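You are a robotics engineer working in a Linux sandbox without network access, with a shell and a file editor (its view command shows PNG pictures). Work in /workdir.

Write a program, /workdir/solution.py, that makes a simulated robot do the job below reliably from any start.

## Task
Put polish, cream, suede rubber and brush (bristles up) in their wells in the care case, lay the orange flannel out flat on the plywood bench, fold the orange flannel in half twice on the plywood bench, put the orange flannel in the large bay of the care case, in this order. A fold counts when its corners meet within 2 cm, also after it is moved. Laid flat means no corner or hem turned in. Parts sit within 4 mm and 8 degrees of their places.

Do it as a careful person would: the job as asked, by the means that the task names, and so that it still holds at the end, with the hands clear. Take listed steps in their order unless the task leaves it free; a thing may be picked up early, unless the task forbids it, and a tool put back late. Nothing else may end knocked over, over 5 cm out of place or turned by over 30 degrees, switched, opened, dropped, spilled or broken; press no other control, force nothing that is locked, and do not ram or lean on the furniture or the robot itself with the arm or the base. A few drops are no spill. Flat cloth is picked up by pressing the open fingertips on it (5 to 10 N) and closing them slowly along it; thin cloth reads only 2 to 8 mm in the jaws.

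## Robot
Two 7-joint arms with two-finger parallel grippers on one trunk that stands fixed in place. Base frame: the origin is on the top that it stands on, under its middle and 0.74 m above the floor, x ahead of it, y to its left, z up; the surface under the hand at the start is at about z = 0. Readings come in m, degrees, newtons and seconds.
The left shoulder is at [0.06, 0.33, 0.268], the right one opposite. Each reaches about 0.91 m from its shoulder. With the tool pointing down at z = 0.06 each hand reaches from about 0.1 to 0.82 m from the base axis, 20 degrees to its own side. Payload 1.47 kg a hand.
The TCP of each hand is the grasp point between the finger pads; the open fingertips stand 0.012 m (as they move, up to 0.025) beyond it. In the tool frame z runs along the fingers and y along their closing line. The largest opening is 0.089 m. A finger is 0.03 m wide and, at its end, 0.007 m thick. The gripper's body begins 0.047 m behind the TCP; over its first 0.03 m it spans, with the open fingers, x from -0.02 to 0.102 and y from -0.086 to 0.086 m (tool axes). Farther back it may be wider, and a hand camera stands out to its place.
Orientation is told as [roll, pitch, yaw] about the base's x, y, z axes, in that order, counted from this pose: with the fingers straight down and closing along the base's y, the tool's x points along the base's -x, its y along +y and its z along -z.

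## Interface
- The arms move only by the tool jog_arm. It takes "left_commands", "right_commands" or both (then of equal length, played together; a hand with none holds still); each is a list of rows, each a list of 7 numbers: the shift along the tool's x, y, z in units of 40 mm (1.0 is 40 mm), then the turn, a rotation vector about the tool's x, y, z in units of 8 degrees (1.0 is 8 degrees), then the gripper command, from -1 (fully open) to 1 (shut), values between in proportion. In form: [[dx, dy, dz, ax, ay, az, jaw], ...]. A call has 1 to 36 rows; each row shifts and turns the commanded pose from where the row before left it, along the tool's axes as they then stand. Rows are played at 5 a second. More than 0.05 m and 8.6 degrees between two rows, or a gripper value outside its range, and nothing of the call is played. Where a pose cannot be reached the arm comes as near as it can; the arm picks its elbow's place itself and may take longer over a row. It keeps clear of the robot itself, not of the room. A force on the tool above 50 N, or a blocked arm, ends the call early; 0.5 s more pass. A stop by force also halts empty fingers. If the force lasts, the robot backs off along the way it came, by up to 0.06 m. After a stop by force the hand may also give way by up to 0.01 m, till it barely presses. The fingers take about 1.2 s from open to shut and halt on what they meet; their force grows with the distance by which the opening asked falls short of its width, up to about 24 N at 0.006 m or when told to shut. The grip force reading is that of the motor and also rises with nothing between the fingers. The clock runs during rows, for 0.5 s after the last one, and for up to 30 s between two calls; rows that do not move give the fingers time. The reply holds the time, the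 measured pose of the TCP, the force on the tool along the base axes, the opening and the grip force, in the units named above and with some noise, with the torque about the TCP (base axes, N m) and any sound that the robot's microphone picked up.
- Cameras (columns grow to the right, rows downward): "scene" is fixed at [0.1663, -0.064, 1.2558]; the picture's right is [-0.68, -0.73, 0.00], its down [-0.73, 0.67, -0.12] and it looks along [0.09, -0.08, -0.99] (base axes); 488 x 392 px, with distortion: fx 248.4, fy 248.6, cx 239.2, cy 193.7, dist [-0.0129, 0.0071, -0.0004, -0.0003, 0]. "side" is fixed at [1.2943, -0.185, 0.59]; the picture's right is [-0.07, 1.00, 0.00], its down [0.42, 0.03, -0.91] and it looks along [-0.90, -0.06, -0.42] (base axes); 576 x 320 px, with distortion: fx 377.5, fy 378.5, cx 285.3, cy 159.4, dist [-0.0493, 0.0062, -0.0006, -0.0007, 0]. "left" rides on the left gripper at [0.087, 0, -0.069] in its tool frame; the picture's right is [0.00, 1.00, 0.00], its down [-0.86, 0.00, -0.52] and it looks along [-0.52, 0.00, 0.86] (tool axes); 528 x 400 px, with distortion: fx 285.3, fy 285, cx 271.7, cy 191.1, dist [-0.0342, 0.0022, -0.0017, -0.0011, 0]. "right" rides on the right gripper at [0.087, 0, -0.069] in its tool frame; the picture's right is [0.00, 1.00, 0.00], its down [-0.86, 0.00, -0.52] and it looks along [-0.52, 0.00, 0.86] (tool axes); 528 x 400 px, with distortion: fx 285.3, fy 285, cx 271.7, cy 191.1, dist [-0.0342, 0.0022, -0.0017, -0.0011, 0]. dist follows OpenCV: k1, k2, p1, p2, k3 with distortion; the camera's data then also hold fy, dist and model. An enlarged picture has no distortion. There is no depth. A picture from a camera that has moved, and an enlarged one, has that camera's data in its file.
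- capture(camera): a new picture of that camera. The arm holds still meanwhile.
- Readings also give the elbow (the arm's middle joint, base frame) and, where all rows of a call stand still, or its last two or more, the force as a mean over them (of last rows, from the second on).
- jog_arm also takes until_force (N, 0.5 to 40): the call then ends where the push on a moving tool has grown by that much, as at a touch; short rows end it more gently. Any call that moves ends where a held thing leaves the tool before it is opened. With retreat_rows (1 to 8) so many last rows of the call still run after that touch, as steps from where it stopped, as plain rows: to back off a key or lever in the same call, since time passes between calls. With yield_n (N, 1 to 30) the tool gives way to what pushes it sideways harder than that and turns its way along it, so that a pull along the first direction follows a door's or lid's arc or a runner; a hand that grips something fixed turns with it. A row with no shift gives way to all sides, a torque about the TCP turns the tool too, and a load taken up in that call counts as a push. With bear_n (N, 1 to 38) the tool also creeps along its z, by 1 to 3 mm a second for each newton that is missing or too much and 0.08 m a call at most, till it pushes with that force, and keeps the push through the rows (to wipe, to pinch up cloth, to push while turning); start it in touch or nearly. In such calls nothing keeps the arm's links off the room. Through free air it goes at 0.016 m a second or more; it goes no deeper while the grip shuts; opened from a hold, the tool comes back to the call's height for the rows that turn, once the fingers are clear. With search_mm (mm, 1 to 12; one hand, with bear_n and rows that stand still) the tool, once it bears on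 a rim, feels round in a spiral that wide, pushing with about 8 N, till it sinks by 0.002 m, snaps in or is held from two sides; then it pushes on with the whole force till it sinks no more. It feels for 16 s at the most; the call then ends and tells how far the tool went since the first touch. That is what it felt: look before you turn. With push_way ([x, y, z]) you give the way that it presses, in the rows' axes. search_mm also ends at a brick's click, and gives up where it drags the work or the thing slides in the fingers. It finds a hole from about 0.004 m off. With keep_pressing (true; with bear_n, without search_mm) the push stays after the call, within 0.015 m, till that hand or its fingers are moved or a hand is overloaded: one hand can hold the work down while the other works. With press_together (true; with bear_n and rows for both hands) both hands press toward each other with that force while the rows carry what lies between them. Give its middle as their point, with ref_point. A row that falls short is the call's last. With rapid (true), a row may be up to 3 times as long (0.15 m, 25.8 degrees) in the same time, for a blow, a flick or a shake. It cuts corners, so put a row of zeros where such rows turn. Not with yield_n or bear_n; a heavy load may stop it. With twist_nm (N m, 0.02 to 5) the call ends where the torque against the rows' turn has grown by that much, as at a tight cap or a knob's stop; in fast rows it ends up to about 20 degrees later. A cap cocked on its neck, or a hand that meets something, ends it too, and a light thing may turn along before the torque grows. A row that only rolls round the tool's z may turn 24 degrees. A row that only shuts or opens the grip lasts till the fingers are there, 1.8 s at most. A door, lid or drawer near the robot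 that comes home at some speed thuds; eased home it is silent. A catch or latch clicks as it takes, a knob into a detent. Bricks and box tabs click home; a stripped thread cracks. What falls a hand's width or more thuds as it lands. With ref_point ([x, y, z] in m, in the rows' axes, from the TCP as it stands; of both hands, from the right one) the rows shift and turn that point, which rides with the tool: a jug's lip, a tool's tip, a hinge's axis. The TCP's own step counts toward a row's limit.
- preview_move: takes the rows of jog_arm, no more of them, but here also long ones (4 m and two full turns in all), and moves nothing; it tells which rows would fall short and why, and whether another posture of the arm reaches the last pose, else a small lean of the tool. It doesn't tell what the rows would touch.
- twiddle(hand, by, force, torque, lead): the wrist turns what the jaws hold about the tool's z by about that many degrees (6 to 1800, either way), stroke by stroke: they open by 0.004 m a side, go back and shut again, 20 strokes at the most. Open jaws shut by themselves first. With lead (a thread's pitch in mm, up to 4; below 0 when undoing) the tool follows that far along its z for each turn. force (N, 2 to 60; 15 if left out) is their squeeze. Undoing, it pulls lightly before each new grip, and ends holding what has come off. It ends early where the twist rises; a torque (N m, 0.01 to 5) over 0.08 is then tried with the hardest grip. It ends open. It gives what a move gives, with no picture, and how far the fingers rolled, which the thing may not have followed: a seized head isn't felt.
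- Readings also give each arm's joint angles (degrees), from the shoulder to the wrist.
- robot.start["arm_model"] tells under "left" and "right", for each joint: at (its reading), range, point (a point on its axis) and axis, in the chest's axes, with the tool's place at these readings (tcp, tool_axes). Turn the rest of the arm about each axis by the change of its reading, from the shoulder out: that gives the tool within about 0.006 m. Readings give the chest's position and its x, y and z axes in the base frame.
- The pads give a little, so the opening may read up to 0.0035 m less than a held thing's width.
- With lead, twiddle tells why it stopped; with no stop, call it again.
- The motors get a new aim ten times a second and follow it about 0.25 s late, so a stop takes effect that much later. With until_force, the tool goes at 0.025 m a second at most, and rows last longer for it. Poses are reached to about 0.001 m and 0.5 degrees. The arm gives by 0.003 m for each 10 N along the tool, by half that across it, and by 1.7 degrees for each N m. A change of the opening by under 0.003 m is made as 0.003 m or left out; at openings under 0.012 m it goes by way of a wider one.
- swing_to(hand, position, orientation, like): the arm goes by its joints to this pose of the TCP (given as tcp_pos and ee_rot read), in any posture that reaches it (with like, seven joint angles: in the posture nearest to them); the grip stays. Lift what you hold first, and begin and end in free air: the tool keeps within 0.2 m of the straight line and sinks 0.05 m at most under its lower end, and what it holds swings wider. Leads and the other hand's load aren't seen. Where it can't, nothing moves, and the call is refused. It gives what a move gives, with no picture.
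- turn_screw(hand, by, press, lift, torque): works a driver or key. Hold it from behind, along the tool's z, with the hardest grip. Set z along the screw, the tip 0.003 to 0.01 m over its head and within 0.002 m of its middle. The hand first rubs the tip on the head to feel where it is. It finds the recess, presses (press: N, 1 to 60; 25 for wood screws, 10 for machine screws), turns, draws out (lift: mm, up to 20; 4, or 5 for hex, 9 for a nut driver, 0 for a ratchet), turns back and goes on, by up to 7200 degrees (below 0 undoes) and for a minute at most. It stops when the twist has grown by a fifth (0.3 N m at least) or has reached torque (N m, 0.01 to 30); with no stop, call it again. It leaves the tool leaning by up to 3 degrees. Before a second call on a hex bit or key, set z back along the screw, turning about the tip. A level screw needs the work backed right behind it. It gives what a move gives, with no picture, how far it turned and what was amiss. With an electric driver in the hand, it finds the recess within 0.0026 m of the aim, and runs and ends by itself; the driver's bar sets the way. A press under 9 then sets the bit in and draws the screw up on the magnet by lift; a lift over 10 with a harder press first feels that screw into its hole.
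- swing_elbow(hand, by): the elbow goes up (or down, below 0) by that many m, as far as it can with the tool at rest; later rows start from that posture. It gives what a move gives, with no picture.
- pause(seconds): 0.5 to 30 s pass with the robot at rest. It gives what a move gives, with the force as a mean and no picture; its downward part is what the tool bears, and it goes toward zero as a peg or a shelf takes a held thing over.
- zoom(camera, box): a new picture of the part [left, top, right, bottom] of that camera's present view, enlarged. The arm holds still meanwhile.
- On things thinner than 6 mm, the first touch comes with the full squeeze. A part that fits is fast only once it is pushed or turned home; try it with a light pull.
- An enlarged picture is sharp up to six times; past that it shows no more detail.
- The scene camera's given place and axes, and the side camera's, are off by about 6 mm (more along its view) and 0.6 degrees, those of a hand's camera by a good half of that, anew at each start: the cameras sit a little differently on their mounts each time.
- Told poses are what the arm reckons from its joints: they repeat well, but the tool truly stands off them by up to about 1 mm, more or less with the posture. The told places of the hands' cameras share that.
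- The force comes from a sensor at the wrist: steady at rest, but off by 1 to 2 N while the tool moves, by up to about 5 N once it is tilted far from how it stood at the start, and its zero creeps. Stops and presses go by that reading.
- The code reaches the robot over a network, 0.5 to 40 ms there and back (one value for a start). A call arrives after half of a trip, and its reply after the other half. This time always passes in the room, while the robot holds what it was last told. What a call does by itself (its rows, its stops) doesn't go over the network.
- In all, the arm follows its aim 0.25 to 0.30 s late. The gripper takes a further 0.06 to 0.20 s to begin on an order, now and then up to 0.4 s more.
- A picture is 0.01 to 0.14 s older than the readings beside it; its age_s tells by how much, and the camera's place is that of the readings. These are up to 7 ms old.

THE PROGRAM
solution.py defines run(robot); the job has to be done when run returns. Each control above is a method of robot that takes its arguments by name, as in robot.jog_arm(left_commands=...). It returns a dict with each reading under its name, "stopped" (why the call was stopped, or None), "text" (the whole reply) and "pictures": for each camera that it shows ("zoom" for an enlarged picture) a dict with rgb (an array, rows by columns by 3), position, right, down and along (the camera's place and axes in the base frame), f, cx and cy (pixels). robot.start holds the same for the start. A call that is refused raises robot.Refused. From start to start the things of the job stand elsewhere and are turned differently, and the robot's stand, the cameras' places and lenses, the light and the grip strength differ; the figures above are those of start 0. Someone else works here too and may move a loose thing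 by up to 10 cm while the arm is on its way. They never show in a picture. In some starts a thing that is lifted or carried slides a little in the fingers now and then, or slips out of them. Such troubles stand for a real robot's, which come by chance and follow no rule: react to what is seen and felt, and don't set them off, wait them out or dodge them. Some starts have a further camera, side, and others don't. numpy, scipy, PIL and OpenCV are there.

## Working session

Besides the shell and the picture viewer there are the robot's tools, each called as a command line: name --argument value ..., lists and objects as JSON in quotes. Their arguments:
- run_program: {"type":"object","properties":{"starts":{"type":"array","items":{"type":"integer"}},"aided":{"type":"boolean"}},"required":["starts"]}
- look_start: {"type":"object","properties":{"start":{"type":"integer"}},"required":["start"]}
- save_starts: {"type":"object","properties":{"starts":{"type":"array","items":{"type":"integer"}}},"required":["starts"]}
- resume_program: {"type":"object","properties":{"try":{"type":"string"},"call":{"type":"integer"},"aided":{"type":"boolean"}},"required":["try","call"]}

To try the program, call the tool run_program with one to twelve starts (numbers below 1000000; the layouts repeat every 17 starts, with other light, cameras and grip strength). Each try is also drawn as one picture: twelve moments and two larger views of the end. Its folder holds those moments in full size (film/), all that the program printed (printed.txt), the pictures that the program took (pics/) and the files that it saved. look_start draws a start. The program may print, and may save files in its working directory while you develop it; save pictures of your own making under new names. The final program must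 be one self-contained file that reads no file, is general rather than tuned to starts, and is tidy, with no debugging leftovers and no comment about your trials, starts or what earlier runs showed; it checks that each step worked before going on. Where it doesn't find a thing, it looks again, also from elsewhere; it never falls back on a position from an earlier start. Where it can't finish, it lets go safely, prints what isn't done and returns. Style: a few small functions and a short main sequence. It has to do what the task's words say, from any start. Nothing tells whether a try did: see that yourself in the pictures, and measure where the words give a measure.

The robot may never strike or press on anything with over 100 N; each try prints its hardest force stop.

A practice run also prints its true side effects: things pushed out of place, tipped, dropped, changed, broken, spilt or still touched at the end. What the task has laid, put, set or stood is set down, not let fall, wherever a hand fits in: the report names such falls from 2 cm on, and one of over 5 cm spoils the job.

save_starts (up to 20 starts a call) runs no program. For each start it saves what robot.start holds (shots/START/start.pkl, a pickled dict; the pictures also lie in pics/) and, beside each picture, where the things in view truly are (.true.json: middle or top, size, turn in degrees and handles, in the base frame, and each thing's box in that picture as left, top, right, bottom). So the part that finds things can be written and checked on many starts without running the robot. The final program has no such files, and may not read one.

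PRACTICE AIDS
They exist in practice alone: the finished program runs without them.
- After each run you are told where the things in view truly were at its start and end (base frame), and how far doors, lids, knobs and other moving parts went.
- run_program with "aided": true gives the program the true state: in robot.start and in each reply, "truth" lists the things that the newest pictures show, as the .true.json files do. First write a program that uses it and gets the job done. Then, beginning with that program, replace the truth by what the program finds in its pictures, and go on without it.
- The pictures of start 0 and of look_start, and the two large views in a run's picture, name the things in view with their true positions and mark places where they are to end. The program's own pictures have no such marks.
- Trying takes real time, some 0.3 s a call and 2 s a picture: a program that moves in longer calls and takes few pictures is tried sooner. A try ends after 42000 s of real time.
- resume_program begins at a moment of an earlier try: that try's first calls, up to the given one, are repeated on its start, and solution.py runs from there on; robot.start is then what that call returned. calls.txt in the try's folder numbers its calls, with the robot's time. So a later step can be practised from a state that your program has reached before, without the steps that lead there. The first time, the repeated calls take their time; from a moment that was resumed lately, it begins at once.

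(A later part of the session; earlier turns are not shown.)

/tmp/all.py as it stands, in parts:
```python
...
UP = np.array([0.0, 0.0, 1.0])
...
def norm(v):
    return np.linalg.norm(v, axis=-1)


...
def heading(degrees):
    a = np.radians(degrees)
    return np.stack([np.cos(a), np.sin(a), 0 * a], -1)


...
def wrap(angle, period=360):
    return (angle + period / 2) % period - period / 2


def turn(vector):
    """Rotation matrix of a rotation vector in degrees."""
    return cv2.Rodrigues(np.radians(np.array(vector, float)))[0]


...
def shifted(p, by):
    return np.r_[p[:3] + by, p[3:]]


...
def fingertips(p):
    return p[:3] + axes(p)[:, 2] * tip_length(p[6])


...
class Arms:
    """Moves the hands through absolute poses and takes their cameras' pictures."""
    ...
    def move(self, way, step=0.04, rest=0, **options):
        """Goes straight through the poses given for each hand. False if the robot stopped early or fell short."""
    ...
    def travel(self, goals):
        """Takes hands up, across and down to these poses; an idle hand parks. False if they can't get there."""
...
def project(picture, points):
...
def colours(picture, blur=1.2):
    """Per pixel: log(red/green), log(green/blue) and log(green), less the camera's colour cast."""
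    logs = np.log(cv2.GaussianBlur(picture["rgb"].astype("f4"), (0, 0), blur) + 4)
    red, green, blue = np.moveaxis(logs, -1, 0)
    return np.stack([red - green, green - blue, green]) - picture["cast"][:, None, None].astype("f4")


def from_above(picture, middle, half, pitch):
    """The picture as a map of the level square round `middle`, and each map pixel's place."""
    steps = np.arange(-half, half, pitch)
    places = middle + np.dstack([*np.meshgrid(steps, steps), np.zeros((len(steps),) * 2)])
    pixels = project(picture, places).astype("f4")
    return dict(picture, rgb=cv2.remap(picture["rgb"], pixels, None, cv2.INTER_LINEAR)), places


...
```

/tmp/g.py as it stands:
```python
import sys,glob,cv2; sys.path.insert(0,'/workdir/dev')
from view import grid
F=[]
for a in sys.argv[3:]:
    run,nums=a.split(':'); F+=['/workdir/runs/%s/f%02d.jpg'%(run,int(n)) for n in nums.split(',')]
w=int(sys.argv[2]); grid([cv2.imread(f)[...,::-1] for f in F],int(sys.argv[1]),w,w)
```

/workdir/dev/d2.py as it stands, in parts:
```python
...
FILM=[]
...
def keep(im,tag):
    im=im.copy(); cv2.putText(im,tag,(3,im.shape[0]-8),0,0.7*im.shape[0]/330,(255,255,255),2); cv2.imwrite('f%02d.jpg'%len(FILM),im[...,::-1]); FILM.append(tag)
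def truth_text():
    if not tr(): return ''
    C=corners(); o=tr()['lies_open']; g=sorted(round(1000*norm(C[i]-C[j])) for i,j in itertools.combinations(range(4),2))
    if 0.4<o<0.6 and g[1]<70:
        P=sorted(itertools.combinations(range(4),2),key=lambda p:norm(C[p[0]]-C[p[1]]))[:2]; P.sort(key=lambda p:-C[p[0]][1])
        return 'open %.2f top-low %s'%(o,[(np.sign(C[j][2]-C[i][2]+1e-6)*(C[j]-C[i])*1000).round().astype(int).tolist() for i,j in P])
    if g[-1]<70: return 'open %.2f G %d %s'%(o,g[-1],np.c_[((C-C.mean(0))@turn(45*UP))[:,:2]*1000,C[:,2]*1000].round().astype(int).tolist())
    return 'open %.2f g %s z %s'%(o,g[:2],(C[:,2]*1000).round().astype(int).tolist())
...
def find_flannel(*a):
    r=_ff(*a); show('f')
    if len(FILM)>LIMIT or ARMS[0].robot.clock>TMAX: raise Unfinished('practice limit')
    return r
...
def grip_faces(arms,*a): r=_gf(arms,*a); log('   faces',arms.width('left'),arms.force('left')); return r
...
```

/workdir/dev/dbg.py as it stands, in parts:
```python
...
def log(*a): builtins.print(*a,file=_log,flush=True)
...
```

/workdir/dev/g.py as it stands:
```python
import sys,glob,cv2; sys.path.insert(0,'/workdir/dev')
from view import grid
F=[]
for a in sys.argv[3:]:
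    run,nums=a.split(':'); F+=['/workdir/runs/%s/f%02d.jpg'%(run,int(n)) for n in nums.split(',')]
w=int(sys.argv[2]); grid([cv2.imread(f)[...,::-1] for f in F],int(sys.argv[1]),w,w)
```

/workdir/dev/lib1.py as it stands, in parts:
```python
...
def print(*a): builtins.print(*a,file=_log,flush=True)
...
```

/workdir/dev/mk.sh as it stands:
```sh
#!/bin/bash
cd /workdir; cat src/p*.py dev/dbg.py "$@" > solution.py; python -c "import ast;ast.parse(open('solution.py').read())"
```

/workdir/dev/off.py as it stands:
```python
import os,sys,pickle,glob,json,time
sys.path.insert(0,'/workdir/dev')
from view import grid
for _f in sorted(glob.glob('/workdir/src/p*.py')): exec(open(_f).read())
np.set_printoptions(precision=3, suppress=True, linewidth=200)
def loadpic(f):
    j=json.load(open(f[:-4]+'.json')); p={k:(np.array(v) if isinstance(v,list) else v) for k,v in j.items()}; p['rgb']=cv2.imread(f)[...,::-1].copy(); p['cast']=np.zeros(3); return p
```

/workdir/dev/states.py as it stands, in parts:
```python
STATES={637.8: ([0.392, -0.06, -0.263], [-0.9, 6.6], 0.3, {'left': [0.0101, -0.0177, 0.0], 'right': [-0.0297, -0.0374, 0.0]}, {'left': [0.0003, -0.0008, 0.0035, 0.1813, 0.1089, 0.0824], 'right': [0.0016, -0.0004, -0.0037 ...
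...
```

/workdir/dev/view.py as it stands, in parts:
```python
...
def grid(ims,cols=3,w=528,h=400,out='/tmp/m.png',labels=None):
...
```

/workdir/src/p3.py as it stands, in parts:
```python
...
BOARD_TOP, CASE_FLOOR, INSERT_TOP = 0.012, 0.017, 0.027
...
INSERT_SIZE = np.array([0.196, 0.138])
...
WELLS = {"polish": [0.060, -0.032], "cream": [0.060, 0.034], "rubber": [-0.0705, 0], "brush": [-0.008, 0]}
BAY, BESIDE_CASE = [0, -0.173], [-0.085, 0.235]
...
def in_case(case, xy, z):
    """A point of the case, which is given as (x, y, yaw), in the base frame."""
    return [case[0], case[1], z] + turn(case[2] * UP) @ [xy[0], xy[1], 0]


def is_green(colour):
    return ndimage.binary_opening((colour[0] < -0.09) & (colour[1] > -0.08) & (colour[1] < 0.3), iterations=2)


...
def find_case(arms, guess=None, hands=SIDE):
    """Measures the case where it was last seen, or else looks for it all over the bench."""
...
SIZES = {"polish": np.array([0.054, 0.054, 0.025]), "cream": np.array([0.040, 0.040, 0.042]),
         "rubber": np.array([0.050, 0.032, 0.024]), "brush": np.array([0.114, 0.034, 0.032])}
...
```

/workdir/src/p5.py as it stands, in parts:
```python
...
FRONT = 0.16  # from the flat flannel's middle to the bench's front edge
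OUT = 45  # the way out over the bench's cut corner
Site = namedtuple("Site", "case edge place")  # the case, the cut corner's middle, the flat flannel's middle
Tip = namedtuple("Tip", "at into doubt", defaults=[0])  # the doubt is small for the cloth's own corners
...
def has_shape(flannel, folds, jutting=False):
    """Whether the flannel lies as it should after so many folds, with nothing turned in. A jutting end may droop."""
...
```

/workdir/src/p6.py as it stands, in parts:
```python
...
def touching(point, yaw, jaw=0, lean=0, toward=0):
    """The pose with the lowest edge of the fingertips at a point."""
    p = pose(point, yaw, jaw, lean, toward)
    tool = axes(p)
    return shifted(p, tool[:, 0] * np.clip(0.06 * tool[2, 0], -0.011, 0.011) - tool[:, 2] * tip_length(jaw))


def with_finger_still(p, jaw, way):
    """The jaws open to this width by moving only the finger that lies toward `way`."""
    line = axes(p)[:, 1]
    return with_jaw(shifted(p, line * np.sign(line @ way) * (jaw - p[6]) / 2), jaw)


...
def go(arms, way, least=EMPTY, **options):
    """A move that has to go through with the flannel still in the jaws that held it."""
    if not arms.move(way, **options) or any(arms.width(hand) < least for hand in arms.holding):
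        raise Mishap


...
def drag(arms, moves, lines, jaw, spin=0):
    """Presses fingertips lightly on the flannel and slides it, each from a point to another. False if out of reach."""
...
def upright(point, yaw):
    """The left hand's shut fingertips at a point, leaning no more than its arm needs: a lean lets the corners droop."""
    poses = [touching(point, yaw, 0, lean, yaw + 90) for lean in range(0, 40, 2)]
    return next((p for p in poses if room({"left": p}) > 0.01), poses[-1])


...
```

```bash
cd /workdir; cat src/p3.py; cat dev/view.py; ls runs/080_start33 runs/080_start33/film
```

```text
# ---------------------------------------------------------------- the case

BOARD_TOP, CASE_FLOOR, INSERT_TOP = 0.012, 0.017, 0.027
INSERT_COLOUR = np.array([-0.26, 0.08])
INSERT_SIZE = np.array([0.196, 0.138])
# Places in the case's own frame: from the insert's middle, y away from the large bay.
WELLS = {"polish": [0.060, -0.032], "cream": [0.060, 0.034], "rubber": [-0.0705, 0], "brush": [-0.008, 0]}
BAY, BESIDE_CASE = [0, -0.173], [-0.085, 0.235]
SEARCH_SPOTS = np.array([[.36, -.1, 0], [.2, 0, 0], [.3, -.3, 0], [.35, .2, 0], [.2, -.15, 0], [.48, -.2, 0],
                         [.35, -.48, 0], [.4, .36, 0], [.1, .12, 0], [.1, -.14, 0]])


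def in_case(case, xy, z):
    """A point of the case, which is given as (x, y, yaw), in the base frame."""
    return [case[0], case[1], z] + turn(case[2] * UP) @ [xy[0], xy[1], 0]


def is_green(colour):
    return ndimage.binary_opening((colour[0] < -0.09) & (colour[1] > -0.08) & (colour[1] < 0.3), iterations=2)


def insert_in(picture, middle, half=0.15, pitch=0.0005):
    """The largest green patch round a point: its mask, and the map's colours and places."""
    plan, places = from_above(picture, np.r_[middle[:2], INSERT_TOP], half, pitch)
    colour = colours(plan)
    green = blobs(is_green(colour), 0.003 / pitch**2)
    return green[0] if green else np.zeros(colour[0].shape, bool), colour, places


def wells_in(picture, case):
    """The pixel of each empty well's middle, at half its depth."""
    green, colour, places = insert_in(picture, case)
    floors = blobs(ndimage.binary_fill_holes(green) & (colour[0] > 0.03), 3000)
    middles = [places[floor].mean(0) for floor in floors]
    return {name: project(picture, middle) for name, xy in WELLS.items() for middle in middles
            if norm(middle - in_case(case, xy, INSERT_TOP)) < 0.025}


def case_near(arms, guess, hands):
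    """Measures the case's (x, y, yaw) from straight above its insert; None if it is not there."""
    for _ in range(3):
        picture = next(views(arms, np.r_[guess[:2], INSERT_TOP], 0.26, 0.13, hands, slants=(0,)), None)
        green, _, places = insert_in(picture, guess) if picture else (np.zeros(1), 0, 0)
        if not green.any():
            return None
        case, size = rectangle(places[border(green)])
        if norm(case[:2] - guess[:2]) < 0.02 and np.abs(size - INSERT_SIZE).max() < 0.016:
            return case
        guess = case
    return None


def find_case(arms, guess=None, hands=SIDE):
    """Measures the case where it was last seen, or else looks for it all over the bench."""
    case = None if guess is None else case_near(arms, guess, hands)
    for spot in np.r_[SEARCH_SPOTS, SEARCH_SPOTS[:4]]:
        for picture in itertools.islice(views(arms, spot, 0.3), int(case is None)):
            green, _, places = insert_in(picture, spot, 0.3, 0.002)
            case = case_near(arms, places[green].mean(0), hands) if green.any() else None
    if case is None:
        raise Unfinished("the care case was not found")
    return case


def case_still_at(picture, case):
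    """Whether a close picture shows the green insert where it was measured."""
    plan, places = from_above(picture, np.r_[case[:2], INSERT_TOP], 0.2, 0.002)
    local = ((places - in_case(case, [0, 0], 0)) @ turn(case[2] * UP))[is_green(colours(plan)), :2]
    local = local[(np.abs(local) < INSERT_SIZE / 2 + 0.025).all(1)]
    astray = (np.abs(local) > INSERT_SIZE / 2 + 0.004).any(1)
    for name, xy in WELLS.items():
        astray |= (np.abs(local - xy) < SIZES[name][1::-1] / 2 - 0.009).all(1)
    return len(local) > 600 and astray.mean() < 0.015


def mount_error(sightings):
    """The camera's error on its mount that makes its sightings of the wells agree, or None."""
    depth = (CASE_FLOOR + INSERT_TOP) / 2

    def misfit(error):
        places = [np.array([on_plane(remounted(picture, error), wells[name], depth)
                            for picture, wells in sightings if name in wells]) for name in WELLS]
        spread = np.concatenate([seen - seen.mean(0) for seen in places if len(seen)])
        return np.r_[spread.ravel() / 0.0003, error[:3] / 0.003, error[3:] / 0.3]

    if min(len(wells) for _, wells in sightings) < 3:
        return None
    fit = least_squares(misfit, np.zeros(6), x_scale=[0.001] * 3 + [0.1] * 3)
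    return fit.x if np.abs(fit.fun).max() < 5 else None


def calibrate(arms, hand, case):
    """Learns a hand camera's colour cast and mounting error from views of the empty wells."""
    for _ in range(3):
        middle, sightings = np.r_[case[:2], INSERT_TOP], []
        for yaw, height, slant, aside in ((30, 0.24, 18, 0.05), (110, 0.2, 0, 0), (205, 0.24, 12, 0.05)):
            aim = middle + aside * heading((yaw + 90) * SIDE[hand])
            arms.travel({hand: view_pose(aim, yaw * SIDE[hand], height, slant)})
            picture = arms.picture(hand, middle, 0.15)
            sightings.append((picture, wells_in(picture, case)))
        error = mount_error(sightings)
        if error is not None:
            green, colour, _ = insert_in(picture, case)
            arms.cast[hand] = np.r_[np.median(colour[:2, green], 1) - INSERT_COLOUR, 0]
            arms.mount[hand] = error
            return
        case = find_case(arms, case)
    raise Unfinished("the empty wells were not found")


# ---------------------------------------------------------------- seeing the parts

SIZES = {"polish": np.array([0.054, 0.054, 0.025]), "cream": np.array([0.040, 0.040, 0.042]),
         "rubber": np.array([0.050, 0.032, 0.024]), "brush": np.array([0.114, 0.034, 0.032])}
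LIDS = {"polish": (0.0255, 0.0, 0.012), "cream": (0.020, 0.0115, 0.0115)}  # radius, least and most depth seen
BLOCKS = {"rubber": ([0, 0, 0], [0.0430, 0.0250, 0.0185]), "brush": ([0, 0, 0.0105], [0.0973, 0.0224, 0.008])}
ROUNDING = 0.003  # of the blocks' edges
STANCES = {"polish": [[0, 0, 0]], "cream": [[0, 0, 0], [0, 90, 0]],
           "rubber": [[0, 0, 0], [90, 0, 0], [0, 90, 0]], "brush": [[0, 0, 0], [90, 0, 0], [-90, 0, 0]]}
CORNERS = np.array(list(itertools.product((-0.5, 0.5), repeat=3)))
RING = heading(np.arange(0, 360, 7.5))
COMPASS = RING[::2, :2]


def part_mask(name, picture):
    """Pixels of the polish's and the cream's lid, the rubber's lit faces or the brush's bristles."""
    rg, gb, light = colours(picture)
    light = light - np.median(light)
    millimetre = picture["f"] * 0.001 / picture["position"][2]
    if name == "polish":
        return smoothed((rg - 2 * gb > 0.13) & (rg > 0.15), millimetre, 2 * millimetre)
    if name == "cream":
        return smoothed((rg + gb < -0.3) & (gb < -0.15), millimetre, millimetre)
    if name == "rubber":
        return smoothed((np.abs(rg) < 0.08) & (np.abs(gb) < 0.045) & (light > -0.1), millimetre, 5 * millimetre)
    detail = np.abs(light - cv2.GaussianBlur(light, (0, 0), max(1.8, millimetre)))
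    rough = smoothed(cv2.GaussianBlur(detail, (0, 0), 1.5 * millimetre) > 0.022, 12 * millimetre, 0)
    dark = light + 1.3 * np.maximum(0, rg + gb - 0.12) < -0.12
    grey = (np.abs(rg - 0.06) < 0.17) & (np.abs(gb - 0.04) < 0.15)
    bristles = smoothed(rough & dark & grey, 3 * millimetre, 6 * millimetre)
    core = smoothed(ndimage.binary_fill_holes(bristles), 6 * millimetre, 13 * millimetre)
    return bristles & (ndimage.distance_transform_edt(~core) < 4.5 * millimetre) & core.any()


def outlines(name, picture):
    """(pixel hull, rough place) of each patch in the picture that may be this part."""
    found, length = [], SIZES[name].max()
    patches = blobs(part_mask(name, picture), 40)
    hulls = [cv2.convexHull(np.argwhere(patch)[:, ::-1].astype("f4"))[:, 0] for patch in patches]
    for own in hulls:
        pixel = (on_plane(picture, own.mean(0), 0.03) - picture["position"]) @ picture["along"] / picture["f"]
        hull = np.concatenate([other for other in hulls if other is own or name in LIDS
                               and norm(other[:, None] - own).max() * pixel < 1.2 * length])
        centre, size, _ = cv2.minAreaRect(hull)
        inside = (hull > 1).all() and (hull < np.array(picture["rgb"].shape[1::-1]) - 2).all()
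        if inside and 0.6 < max(size) * pixel / length < 1.5 and 0.007 < min(size) * pixel < 2 * SIZES[name][1]:
            found.append((hull, on_plane(picture, centre, 0.03)))
    return found


def model_points(name, middle, frame, camera):
    """Points that the part's patch surely covers, and points that it surely lies within."""
    if name in BLOCKS:
        offset, size = BLOCKS[name]
        points = middle + (offset + CORNERS * size) @ frame.T
        return points[np.argsort(points[:, 2])[4 * (name == "rubber"):]], points
    radius, least, most = LIDS[name]
    top, spokes = middle + frame[:, 2] * SIZES[name][2] / 2, RING @ frame.T
    rim = top + radius * spokes
    facing = spokes @ (camera - top) > radius
    seen = np.r_[rim[facing | ((camera - top) @ frame[:, 2] > 0)], rim[facing] - least * frame[:, 2]]
    return (seen if len(seen) else rim), np.r_[rim, rim - most * frame[:, 2]]


def outline_misfit(name, middle, frame, sightings):
    """How far (mm), in each direction of each picture, the patch's edge is from the model's."""
    misfits = []
    for picture, hull in sightings:
        least, most = [(project(picture, points) @ COMPASS.T).max(0)
                       for points in model_points(name, middle, frame, picture["position"])]
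        pixel = (middle - picture["position"]) @ picture["along"] / picture["f"]
        edge = (hull @ COMPASS.T).max(0) - ROUNDING * (name in BLOCKS) / pixel
        off = 1000 * pixel * (edge - 0.9 * np.clip(edge, least, np.maximum(least, most)) - 0.1 * least)
        misfits.append(off - 0.7 * np.clip(np.median(off), -1, 1))
    return np.concatenate(misfits)


def fit_pose(name, middle, frame, sightings, free=slice(6)):
    """Refines a pose over the chosen ones of x, y, yaw, z, roll and pitch: (middle, frame, mean misfit)."""
    def moved(values):
        change = np.zeros(6)
        change[free] = values
        return middle + change[[0, 1, 3]] / 1000, turn(change[[4, 5, 2]]) @ frame

    def misfit(values):
        middle, frame = moved(values)
        rolled = frame[2, 1] * frame[2, 2] * (name == "brush")  # the bristles do not show a slight roll
        return np.r_[outline_misfit(name, middle, frame, sightings), 0.002 * values, [20 * rolled] * 5]

    fit = least_squares(misfit, np.zeros(6)[free], loss="soft_l1", f_scale=0.4, max_nfev=25, ftol=1e-3)
    return (*moved(fit.x), np.abs(fit.fun).mean())


def tilt(axis):
    return np.degrees(np.arccos(np.clip(axis[2], -1, 1)))


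def doubt(name, middle, frame, sightings):
    """Counts against a pose: upside down, or on its side with the wrong colour where its base should be."""
    if name == "rubber" or tilt(frame[:, 2]) < 50:
        return 0
    base = middle - 0.009 * frame[:, 2] + 0.013 * UP
    yellow = np.array([ndimage.map_coordinates(colours(picture, 2)[1], project(picture, base[None]).T[::-1], order=0)
                       for picture, _ in sightings])
    return (tilt(frame[:, 2]) > 115) + np.mean(yellow < 0.27 if name == "brush" else yellow > 0.09)


def fit_part(name, near, sightings, case):
    """The part's best pose in any stance, set level on the surface under it where that fits as well."""
    yaws = range(0, 360, 60) if name == "cream" else range(0, 180, 60)
    frames = [turn(yaw * UP) @ turn(stance) for stance in STANCES[name]
              for yaw in (yaws if name in BLOCKS or any(stance) else [0])]
    fits = [fit_pose(name, near, frame, sightings) for frame in frames]
    middle, frame, misfit = min(fits, key=lambda fit: fit[2] + doubt(name, *fit[:2], sightings))
    standing = np.argmax(np.abs(frame[2]))
    if name in LIDS and standing < 2:
        return middle, frame, misfit
    axis = frame[:, standing] * np.sign(frame[2, standing])
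    level = turn(unit(np.cross(axis, UP)) * tilt(axis)) @ frame
    inside = (np.abs(((middle - in_case(case, [0, -0.1], 0)) @ turn(case[2] * UP))[:2]) < [0.105, 0.175]).all()
    heights = np.array([CASE_FLOOR, INSERT_TOP] if inside else [0, BOARD_TOP]) + SIZES[name][standing] / 2
    height = heights[np.argmin(np.abs(heights - middle[2]))]
    flat = fit_pose(name, np.r_[middle[:2], height], level, sightings, slice(3))
    close = tilt(axis) < 6 and abs(height - middle[2]) < 0.004
    return flat if close or flat[2] < misfit + (0.25 if name == "polish" else 0.1) else (middle, frame, misfit)


def outline_near(name, picture, place, within):
    found = [(norm((rough - place)[:2]), i, hull, rough) for i, (hull, rough) in enumerate(outlines(name, picture))]
    return min(found)[2:] if found and min(found)[0] < within else None


def measure_part(arms, name, place, case):
    """The part's middle and axes from three close views; None if it is not near that place."""
    for _ in range(2):
        sightings, misses = [], 0
        for picture in views(arms, place, 0.2, 0.105):
            found = outline_near(name, picture, place, 0.11)
            misses += not found
            if found:
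                sightings.append((picture, found[0]))
                rough = found[1]
            if len(sightings) == 3 or misses == 2 + len(sightings):
                break
        if len(sightings) < 2:
            return None
        middle, frame, misfit = fit_part(name, rough, sightings, case)
        if misfit < 1.6 and 0 < middle[2] < 0.08:
            return middle, frame
        place = rough
    return None


def find_part(arms, name, parts, case):
    """Measures a part where it was last seen, or else looks for it all over the bench."""
    guess = parts[name][0] if name in parts else None
    found, tried = None if guess is None else measure_part(arms, name, guess, case), []
    spots = SEARCH_SPOTS[np.argsort(norm(SEARCH_SPOTS - ([0.2, -0.1, 0] if guess is None else guess)))]
    others = [middle for other, (middle, _) in parts.items() if other != name]
    for spot in np.r_[spots, spots[:4]]:
        for picture in itertools.islice(views(arms, spot, 0.3), int(found is None)):
            for _, place in outlines(name, picture):
                likely = norm(POST_BALLS[:, :2] - place[:2]).min() > 0.075 and norm(place - spot) < 0.25
                if not found and likely and sum(norm(place - old) < 0.03 for old in tried) < 2:
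                    tried.append(place)
                    found = measure_part(arms, name, place, case)
                    found = found if found and all(norm(found[0] - other) > 0.025 for other in others) else None
    if not found:
        raise Unfinished(f"the {name} was not found")
    return found


import numpy as np, cv2
def grid(ims,cols=3,w=528,h=400,out='/tmp/m.png',labels=None):
    rows=(len(ims)+cols-1)//cols; W=np.zeros((rows*h,cols*w,3),np.uint8)
    for k,i in enumerate(ims):
        if i.ndim==2: i=np.dstack([i]*3)
        i=np.clip(i,0,255).astype(np.uint8); s=min(w/i.shape[1],h/i.shape[0]); i=cv2.resize(i,(int(i.shape[1]*s),int(i.shape[0]*s)),interpolation=cv2.INTER_AREA if s<1 else cv2.INTER_LINEAR)
        if labels: cv2.putText(i,str(labels[k]),(3,14),0,0.45,(255,255,0),1)
        W[k//cols*h:k//cols*h+i.shape[0],k%cols*w:k%cols*w+i.shape[1]]=i
    cv2.imwrite(out,W[...,::-1])
runs/080_start33:
calls.txt
case166.pkl
case224.pkl
f00.jpg
fail1.pkl
fail2.pkl
fail3.pkl
fail4.pkl
fail5.pkl
fail6.pkl
film
film.png
log.txt
pics
printed.txt
solution.py
top_00f.pkl

runs/080_start33/film:
00_0s.png
01_18s.png
02_36s.png
03_66s.png
04_83s.png
05_103s.png
06_122s.png
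07_145s.png
08_176s.png
09_228s.png
10_266s.png
11_304s.png
```

```bash
cd /workdir; cat > /tmp/a.py <<'E'
exec(open('/workdir/dev/off.py').read())
d='/workdir/runs/080_start33/'
I=[]
for f in ('case166','case224'):
    p,c=pickle.load(open(d+f+'.pkl','rb')); print(c); im=p['rgb'].copy()
    q=project(p,np.array([in_case(c,INSERT_SIZE/2*s,INSERT_TOP) for s in ([1,1],[1,-1],[-1,-1],[-1,1])]))
    cv2.polylines(im,[q.round().astype('i4')],True,(255,255,0),1); I.append(im)
    plan, places = from_above(p, np.r_[c[:2], INSERT_TOP], 0.2, 0.002)
    local = ((places - in_case(c, [0, 0], 0)) @ turn(c[2] * UP))[is_green(colours(plan)), :2]
    local = local[(np.abs(local) < INSERT_SIZE / 2 + 0.025).all(1)]
    astray = (np.abs(local) > INSERT_SIZE / 2 + 0.004).any(1); print(len(local),astray.mean())
    for name, xy in WELLS.items():
        print(name,(np.abs(local - xy) < SIZES[name][1::-1] / 2 - 0.009).all(1).mean())
for k in (1,3,4,5):
    n,p,pl=pickle.load(open(d+'fail%d.pkl'%k,'rb')); I.append(p['rgb']); print(pl)
grid(I,3,440,333)
E
python /tmp/a.py
```

```text
[ 0.442 -0.06  -0.221]
3026 0.02015862524785195
polish 0.0
cream 0.0
rubber 0.0
brush 0.0
[ 0.442 -0.061 -0.181]
3149 0.019688790092092727
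polish 0.0
cream 0.0
rubber 0.0
brush 0.0
[ 0.306 -0.273  0.03 ]
[ 0.42  -0.252  0.03 ]
[ 0.42  -0.252  0.03 ]
[ 0.421 -0.252  0.03 ]
```

View /tmp/m.png

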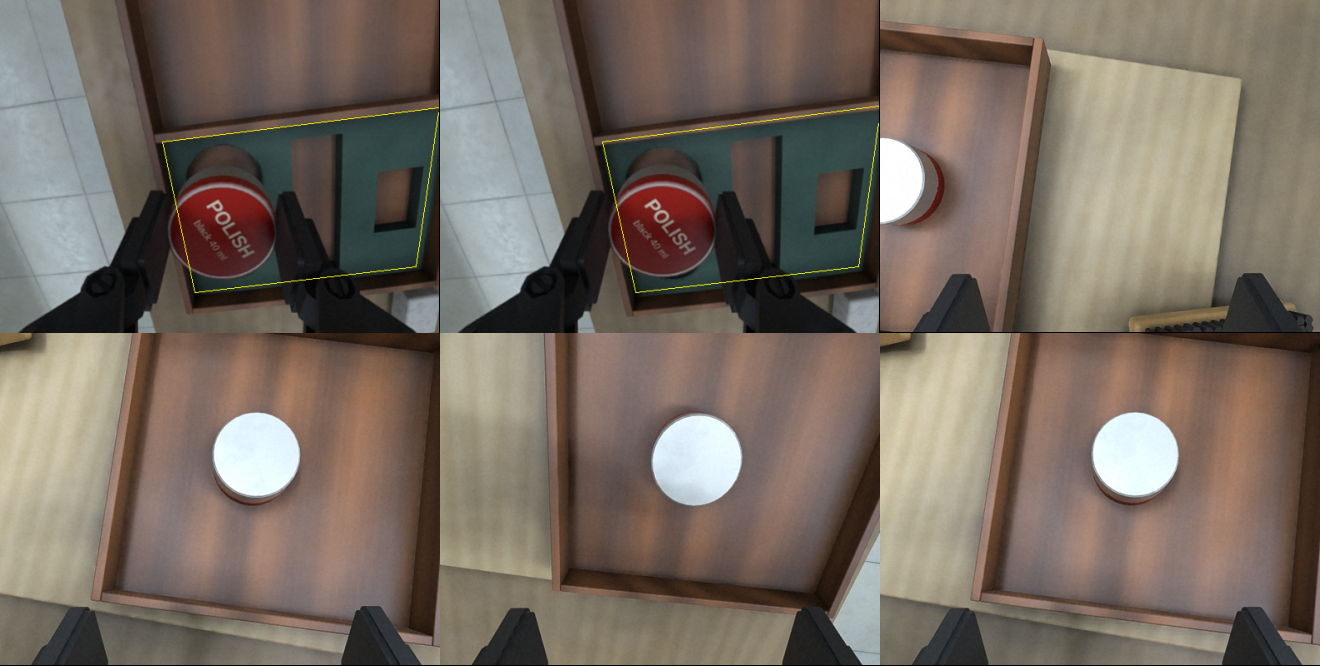

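```bash
cd /workdir; python dev/g.py 4 330 080_start85:7,8,9,12 080_start83:8,10,13,14; sed -n '/^#5/,/^#9/p' runs/080_start85/log.txt | cut -c1-130
```

```text
#5 f t542 [298, 236] dent 5 r7 s80 [] open 0.81 g [244, 248] z [13, 1, -59, -58]
#6 f t572 [301, 299] dent 6 r4 s102 [0] open 1.00 g [290, 293] z [7, 2, 1, 1]
fold_once
   pinch  l=1.4 r=1.2 [2.4, 2.4]
#7 f t617 [302, 151] dent 7 r3 s52 [1] open 0.52 top-low [[-5, -6, 1], [-1, 0, 4]]
fold_again
#8 f t639 [300, 151] dent 12 r9 s50 [1] open 0.51 top-low [[-5, 3, 9], [-1, 1, 4]]
   faces 0.0024 [ 0.3 -0.2  2. ]
#9 f t668 [154, 153] dent 8 r6 s26 [2] open 0.27 G 45 [[0, 13, 3], [11, -31, 4], [-12, 7, 13], [0, 11, 1]]
```

View /tmp/m.png

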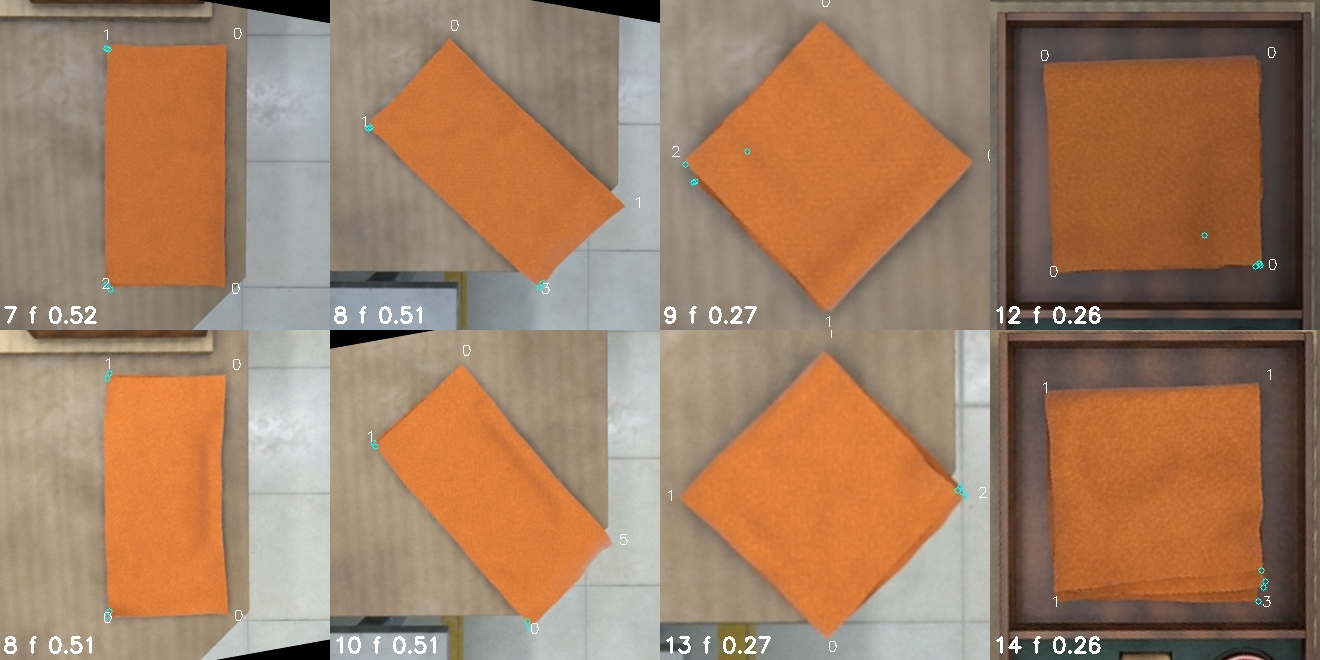

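```bash
cd /workdir; ls dev; grep -il "diag\|diamond" dev/*.py runs/*/solution.py | head; for r in 069_start65 070_start65 072_start65 073_start65; do echo "== $r"; awk '/^def put_in_bay/{p=1} p&&/^def is_packed/{p=0} p' runs/$r/solution.py | sed -n 3,9p | cut -c1-125; tail -1 runs/$r/log.txt | cut -c1-130; done
```

```text
b1.py
b2.py
b3.py
bay.py
bay2.py
c0.py
c1.py
c2.py
c3.py
c4.py
c5.py
c6.py
c7.py
cl.py
cl.sh
cq.sh
cs.sh
d2.py
dbg.py
ds.py
e1.py
e2.py
e3.py
e4.py
e5.py
e6.py
e7.py
ed.py
f2.py
ft.py
fv.py
g.py
h2.py
heaps.py
k1.py
k2.py
kin.py
ld.py
lib0.py
lib1.py
mk.sh
model.py
mont.py
n1.py
off.py
only.py
q1.py
r1.py
r2.py
r3.py
r4.py
rs.py
s1.py
s3.sh
see.py
sl.sh
states.py
t.py
t1.py
t2.py
t3.py
t4.py
tp.py
view.py
w.py
x1.py
x2.py
x3.py
x4.py
x5.py
x6.py
x7.py
y1.py
y2.py
y3.py
z1.py
dev/c0.py
dev/c5.py
dev/lib0.py
dev/lib1.py
runs/002_start0/solution.py
runs/003_start0/solution.py
runs/004_start0/solution.py
runs/004_start1/solution.py
runs/004_start2/solution.py
runs/004_start3/solution.py
== 069_start65
    hem, far = slide_to_edge(arms, site, flannel, 2, OUT + 180)
    length, hem = norm(hem.at - far.at), hem._replace(at=hem.at + NEAR_CORNERS * heading(hem.into - 90))
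    depth = grip_faces(arms, site, hem, 0.0036)
    case = find_case(arms, site.case, ["right"])
    arms.travel({})
    body, yaw = length - depth, case[2]
    end = in_case(case, np.add(BAY, [NEAR_CORNERS, (body - depth) / 2]), CASE_FLOOR)
END t937 open 0.26 G 19 [[-1, 3, 24], [-7, -10, 24], [4, 4, 18], [4, 3, 19]]
== 070_start65
    hem, far = slide_to_edge(arms, site, flannel, 2, OUT + 180)
    length, hem = norm(hem.at - far.at), hem._replace(at=hem.at + NEAR_CORNERS * heading(hem.into - 90))
    depth = grip_faces(arms, site, hem, 0.0036)
    case = find_case(arms, site.case, ["right"])
    arms.travel({})
    body, yaw = length - depth, case[2]
    end = in_case(case, np.add(BAY, [NEAR_CORNERS, (body - depth) / 2]), CASE_FLOOR)
#0 f t0 [152, 151] dent 7 r7 s26 [2] open 0.27 G 10 [[4, 1, 4], [2, 0, 6], [-1, 1, -1], [-5, -2, 1]]
== 072_start65
    hem, far = slide_to_edge(arms, site, flannel, 2, OUT + 180)
    length, hem = norm(hem.at - far.at), hem._replace(at=hem.at + NEAR_CORNERS * heading(hem.into - 90))
    depth = grip_faces(arms, site, hem, 0.0036)
    case = find_case(arms, site.case, ["right"])
    arms.travel({})
    body, yaw = length - depth, case[2]
    end = in_case(case, np.add(BAY, [NEAR_CORNERS, (body - depth) / 2]), CASE_FLOOR)
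#1 f t759 [149, 148] dent 7 r4 s25 [2] open 0.25 G 16 [[2, 2, 21], [0, -4, 22], [1, 9, 19], [-3, -7, 19]]
== 073_start65
    hem, far = slide_to_edge(arms, site, flannel, 2, OUT + 180)
    length, hem = norm(hem.at - far.at), hem._replace(at=hem.at + NEAR_CORNERS * heading(hem.into - 90))
    depth = grip_faces(arms, site, hem, 0.0036)
    case = find_case(arms, site.case, ["right"])
    arms.travel({})
    body, yaw = length - depth, case[2]
    end = in_case(case, np.add(BAY, [NEAR_CORNERS, (body - depth) / 2]), CASE_FLOOR)
  SHORT t 737.6 left [  0.3908  -0.3202   0.1884 179.737   -0.       0.       0.    ] [-0.0018  0.0421  0.0346 -0.2365  0.2982 -0.
```

```bash
cd /workdir; cat > dev/rs.py <<'E'
"""rs.py RUN_startN... : writes dev/states.py with each run's site and camera data, prints the calls of the looks before each fold"""
import sys,re,os,pickle
from numpy import array
S={}
for r in sys.argv[1:]:
    t=open('/workdir/runs/%s/log.txt'%r).read(); s=re.search(r'site \[([^\]]*)\] edge err out/along \[([^\]]*)\] front err (\S+) cast (\{.*?\}) mount (\{.*?\})',t,re.S)
    calls=[(int(l.split()[0]),float(l.split()[1]),l.split()[3]) for l in open('/workdir/runs/%s/calls.txt'%r) if l[0].isdigit()]
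    out=[]
    for m in re.finditer('^(fold_once|fold_again|put_in_bay|   faces)',t,re.M):
        tm=int(re.findall(r'#\d+ f t(\d+)',t[:m.start()])[-1]); c=[c for c in calls if abs(c[1]-tm)<=0.6 and c[2]=='zoom'][-1]; out.append('%s %d'%(m.group(1).strip(),c[0]))
        S[round(c[1],1)]=([float(x) for x in s.group(1).split()],[float(x) for x in s.group(2).split()],float(s.group(3)),{k:v.tolist() for k,v in eval(s.group(4)).items()},{k:v.tolist() for k,v in eval(s.group(5)).items()})
    print(r,', '.join(out))
open('/workdir/dev/states.py','w').write('STATES=%r\n'%S+'''
def resumed(robot):
    arms=Arms(robot); t=robot.start['clock']; case,e,f,cast,mount=STATES[min(STATES,key=lambda k:abs(k-t))]
    arms.cast={k:np.array(v) for k,v in cast.items()}; arms.mount={k:np.array(v) for k,v in mount.items()}; case=np.array(case)
    c=np.array([min((0.392,0.442),key=lambda x:abs(x-case[0])),min((-0.16,-0.21),key=lambda y:abs(y-case[1]+0.1)),0])
    edge=c+[0.1005,0.5675,0]+turn(45*UP)@np.r_[e,0]/1000
    return arms,Site(case,edge,np.array([c[0]+0.155+f/1000-FRONT,max(edge[1]-0.2,case[1]+0.245),0]))
''')
k=sorted(S); print('closest clocks',min(b-a for a,b in zip(k,k[1:])))
E
python dev/rs.py 080_start{83,85,86,87,90,92,94,97,99}
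cat > dev/r5.py <<'E'
TMAX=3000
TIP_OVER=0.036
def slide_to_edge2(arms, site, flannel, folds, way):
    for _ in range(5):
        if not has_shape(flannel, folds, True):
            break
        way += wrap(flannel.yaw + 45 - way, 90)
        hem, far = (Tip(flannel.middle + norm(flannel.size) / 2 * heading(w), w) for w in (way, way + 180))
        aim = site.edge + TIP_OVER * heading(OUT)
        off, spin = (hem.at - aim) @ turn(OUT * UP), wrap(OUT - hem.into)
        log('  off',(off*1000).round(),round(spin,1))
        if (np.abs(off[:2]) < [0.0035, 0.02]).all() and abs(spin) < 5:
            return hem, far
        goal = aim - turn(spin * UP) @ (hem.at - flannel.middle) - 0.025 * (abs(spin) > 90) * heading(OUT)
        if not drag(arms, {"left": (flannel.middle, goal)}, [flannel.yaw, flannel.yaw + 90], 0.07, spin):
            break
        flannel, way = find_flannel(arms, site.case, goal), OUT
    raise Mishap
def peek(arms,tag,half=0.16):
    cam='side' if 'side' in arms.robot.start['pictures'] or SIDECAM else 'scene'
    p=arms.robot.capture(camera=cam)['pictures'][cam] if not PK else PK[0]
    PK[:]=[p]; at=fingertips(arms.at['left']); at[2]=max(0.04,at[2]/2); q=project(p,at); d=(at-p['position'])@p['along']; r=p['f']*half/d; H,W=p['rgb'].shape[:2]
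    z=arms.robot.zoom(camera=cam,box=[int(max(0,q[0]-r*1.3)),int(max(0,q[1]-r)),int(min(W,q[0]+r*1.3)),int(min(H,q[1]+r))])['pictures']['zoom']
    keep(z['rgb'],'%d %s'%(len(FILM),tag)); log('#%d'%(len(FILM)-1),tag,truth_text())
PK=[]; SIDECAM=True
def put_in_bay(arms, site, flannel):
    as_folded = norm(flannel.middle - site.edge) > 0.14
    hem, far = slide_to_edge2(arms, site, flannel, 2, OUT + 135 * as_folded)
    depth = grip_faces(arms, site, hem, 0.003)
    case = find_case(arms, site.case, ["right"])
    arms.travel({})
    body, onward = norm(hem.at - far.at) - depth, heading(case[2] + 45)
    end = in_case(case, BAY, CASE_FLOOR) + ((body - depth) / 2 - 0.012) * onward
    way = [touching(hem.at - (depth + back) * heading(OUT) + z * UP, OUT + 90, 0, lean, OUT + 180)
           for back, z, lean in ((0.005, 0.03, 35), (0.04, 0.11, 10), (0.11, 0.25, 0))]
    way += [upright(end + y * onward + z * UP, case[2] + 135) for y, z in (
        (0.05, body + 0.06), (0.03 - body, body + 0.04), (-0.006 - body, body + 0.012),
        (0.023 - body, body - 0.018), (-0.03, 0.04), (0, 0.012))]
    go(arms, {"left": way[:3]}, step=0.012); peek(arms,'up')
    go(arms, {"left": way[3:6]}, step=0.015, rest=4); peek(arms,'over')
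    go(arms, {"left": [way[6],(way[6]+way[7])/2]}, step=0.01, until_force=10); peek(arms,'half')
    go(arms, {"left": way[7:]}, step=0.01, rest=2, until_force=10); peek(arms,'down')
    arms.holding.clear()
    arms.move({"left": [with_finger_still(way[-1], jaw, -onward) for jaw in (0.01, 0.02, 0.03)]}, rest=2)
    arms.move({"left": [shifted(arms.at["left"], y * onward + z * UP) for y, z in ((0.022, 0.004), (0.03, 0.055))]},
              step=0.008)
def run(robot):
    arms,site=resumed(robot)
    f=find_flannel(arms,site.case,site.edge - 0.19 * heading(OUT))
    try: put_in_bay(arms,site,f)
    except Mishap: log('MISHAP',traceback.format_exc()[-400:]); return
    find_flannel(arms,site.case,in_case(site.case,BAY,0))
E
ls runs/080_start{83,85,86,87,90,92,94,97,99}/pics | grep -i "side\|080" | tr '\n' ' '; dev/mk.sh dev/d2.py dev/states.py dev/r5.py
```

```text
080_start83 fold_once 427, fold_again 450, faces 478, put_in_bay 495, faces 523
080_start85 fold_once 364, fold_again 386, faces 401, put_in_bay 418, faces 446
080_start86 fold_once 523, fold_again 546, faces 561, put_in_bay 578, faces 606
080_start87 fold_once 357, fold_again 379, faces 393, put_in_bay 410, faces 438
runs/080_start83/pics: 000_side.json 000_side.png 080_zoom.json 080_zoom.png runs/080_start85/pics: 000_side.json 000_side.png runs/080_start86/pics: 000_side.json 000_side.png runs/080_start87/pics: 000_side.json 000_side.png runs/080_start90/pics: 000_side.json 000_side.png 080_left.json 080_left.png runs/080_start92/pics: 000_side.json 000_side.png 080_zoom.json 080_zoom.png runs/080_start94/pics: 000_side.json 000_side.png runs/080_start97/pics: 000_side.json 000_side.png runs/080_start99/pics: 000_side.json 000_side.png Traceback (most recent call last):
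  File "/workdir/dev/rs.py", line 10, in <module>
    tm=int(re.findall(r'#\d+ f t(\d+)',t[:m.start()])[-1]); c=[c for c in calls if abs(c[1]-tm)<=0.6 and c[2]=='zoom'][-1]; out.append('%s %d'%(m.group(1).strip(),c[0]))
                                                              ~~~~~~~~~~~~~~~~~~~~~~~~~~~~~~~~~~~~~~~~~~~~~~~~~~~~~~~~^^^^
IndexError: list index out of range
```

```bash
cd /workdir; sed -i "s/abs(c\[1\]-tm)<=0.6 and c\[2\]=='zoom'/abs(c[1]-tm)<=1.2 and c[2]=='zoom'/" dev/rs.py; python dev/rs.py 080_start{83,85,86,87,90,92,94,97,99}; dev/mk.sh dev/d2.py dev/states.py dev/r5.py
```

```text
080_start83 fold_once 427, fold_again 450, faces 478, put_in_bay 495, faces 523
080_start85 fold_once 364, fold_again 386, faces 401, put_in_bay 418, faces 446
080_start86 fold_once 523, fold_again 546, faces 561, put_in_bay 578, faces 606
080_start87 fold_once 357, fold_again 379, faces 393, put_in_bay 410, faces 438
080_start90 fold_once 400, fold_again 422, faces 437, put_in_bay 454, faces 481
080_start92 fold_once 375, fold_again 397, faces 425, put_in_bay 442, faces 470
080_start94 fold_once 373, fold_again 396, faces 410, put_in_bay 427, faces 455
080_start97 fold_once 305, fold_again 328, faces 342, put_in_bay 359, faces 387
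080_start99 fold_once 358, fold_again 380, faces 394, put_in_bay 411, faces 439
closest clocks 0.10000000000002274
```

resume_program --try "080_start83" --call 495 --aided true

```text
start 83: the program ran to its end; ended at 946 s after 63 calls; force stops 0; side effects: none; picture: runs/081_start83/film.png
truly, at the start (base frame, m): red polish tin middle [0.222, -0.315, 0.025], turned 90.0 degrees; blue cream jar middle [0.176, 0.072, 0.021], turned 153.0 degrees; shoe brush middle [0.222, -0.195, 0.028], turned 90.0 degrees; grey suede rubber middle [0.158, -0.056, 0.021], turned -136.0 degrees; orange flannel middle [0.287, 0.219, 0.02], its own corners [[0.368, 0.234, 0.005], [0.283, 0.296, 0.002], [0.268, 0.214, 0.044], [0.347, 0.147, 0.004]], 22% lying open; plywood bench top [0.152, -0.21, 0.0], turned 90.0 degrees; large bay of the care case top [0.392, -0.232, 0.017], turned 90.0 degrees; wooden care case middle [0.392, -0.16, 0.027], turned 90.0 degrees; care kit board middle [0.337, -0.16, 0.006], turned 90.0 degrees
truly, at the end (base frame, m): red polish tin middle [0.452, -0.093, 0.03], turned 47.0 degrees; blue cream jar middle [0.453, -0.029, 0.038], turned 150.0 degrees; shoe brush middle [0.385, -0.062, 0.033], turned 90.0 degrees; grey suede rubber middle [0.322, -0.061, 0.029], turned -90.0 degrees; orange flannel middle [0.402, -0.231, 0.021], its own corners [[0.464, -0.157, 0.022], [0.461, -0.17, 0.027], [0.469, -0.158, 0.018], [0.47, -0.161, 0.019]], 27% lying open; plywood bench top [0.152, -0.21, 0.0], turned 90.0 degrees; large bay of the care case top [0.393, -0.234, 0.017], turned 90.0 degrees; near heel margin middle [0.166, 0.673, 0.186], turned to 77.1 degrees (shut 0.0, open 80.0); near waist margin middle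 [0.17, 0.726, 0.186], turned to 75.9 degrees (shut 0.0, open 80.0); wooden care case middle [0.393, -0.161, 0.027], turned 90.0 degrees; far heel margin middle [0.108, 0.673, 0.186], turned to 74.5 degrees (shut 0.0, open 80.0); care kit board middle [0.337, -0.16, 0.006], turned 90.0 degrees; near ball margin middle [0.176, 0.779, 0.187], turned to 77.9 degrees (shut 0.0, open 80.0); far waist margin middle [0.104, 0.726, 0.186], turned to 74.1 degrees (shut 0.0, open 80.0); far ball margin middle [0.1, 0.779, 0.186], turned to 76.6 degrees (shut 0.0, open 80.0)
truly, parts that move: near heel margin turns from 0 (shut) to 80 (open) degrees: 77.1 at the start, 77.1 to 77.1 on the way, 77.1 at the end; near waist margin turns from 0 (shut) to 80 (open) degrees: 75.9 at the start, 75.9 to 75.9 on the way, 75.9 at the end; far heel margin turns from 0 (shut) to 80 (open) degrees: 74.5 at the start, 74.5 to 74.5 on the way, 74.5 at the end; near ball margin turns from 0 (shut) to 80 (open) degrees: 77.9 at the start, 77.9 to 77.9 on the way, 77.9 at the end; far waist margin turns from 0 (shut) to 80 (open) degrees: 74.1 at the start, 74.1 to 74.1 on the way, 74.1 at the end; far ball margin turns from 0 (shut) to 80 (open) degrees: 76.6 at the start, 76.6 to 76.6 on the way, 76.6 at the end
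```

```bash
cd /workdir; cut -c1-150 runs/081_start83/log.txt
```

```text
#0 f t0 [154, 152] dent 7 r12 s26 [2] open 0.27 G 11 [[-5, -2, 5], [5, -2, 10], [-2, 1, 1], [2, 3, 2]]
  off [-326.   51.    0.] -140.9
#1 f t866 [153, 152] dent 9 r9 s26 [2] open 0.27 G 14 [[3, 3, 4], [-5, -2, 12], [2, 2, 1], [0, -3, 2]]
  off [-26.  -0.   0.] -0.0
#2 f t887 [154, 151] dent 9 r8 s26 [2] open 0.27 G 16 [[3, 4, 3], [-4, -3, 11], [1, 2, -3], [0, -3, -1]]
  off [-2.  2.  0.] -0.8
   faces 0.0061 [-0.6  0.5  3.8]
#3 up open 0.09 G 8 [[-1, 4, 276], [-1, -1, 271], [1, 1, 274], [1, -4, 273]]
#4 over open 0.09 G 8 [[0, 4, 240], [-2, -2, 235], [2, 1, 236], [0, -3, 236]]
#5 half open 0.20 G 8 [[-1, 4, 149], [-1, -2, 144], [2, 1, 146], [0, -3, 146]]
#6 down open 0.24 G 8 [[-1, 4, 58], [-1, -1, 53], [1, 1, 55], [1, -4, 55]]
#7 f t946 [150, 147] dent 8 r3 s24 [2] open 0.27 G 17 [[2, 5, 22], [-10, -2, 27], [5, 0, 18], [3, -2, 19]]
```

```bash
cd /workdir; python dev/g.py 4 330 081_start83:1,2,3,4,5,6,7
```

```text
(no output)
```

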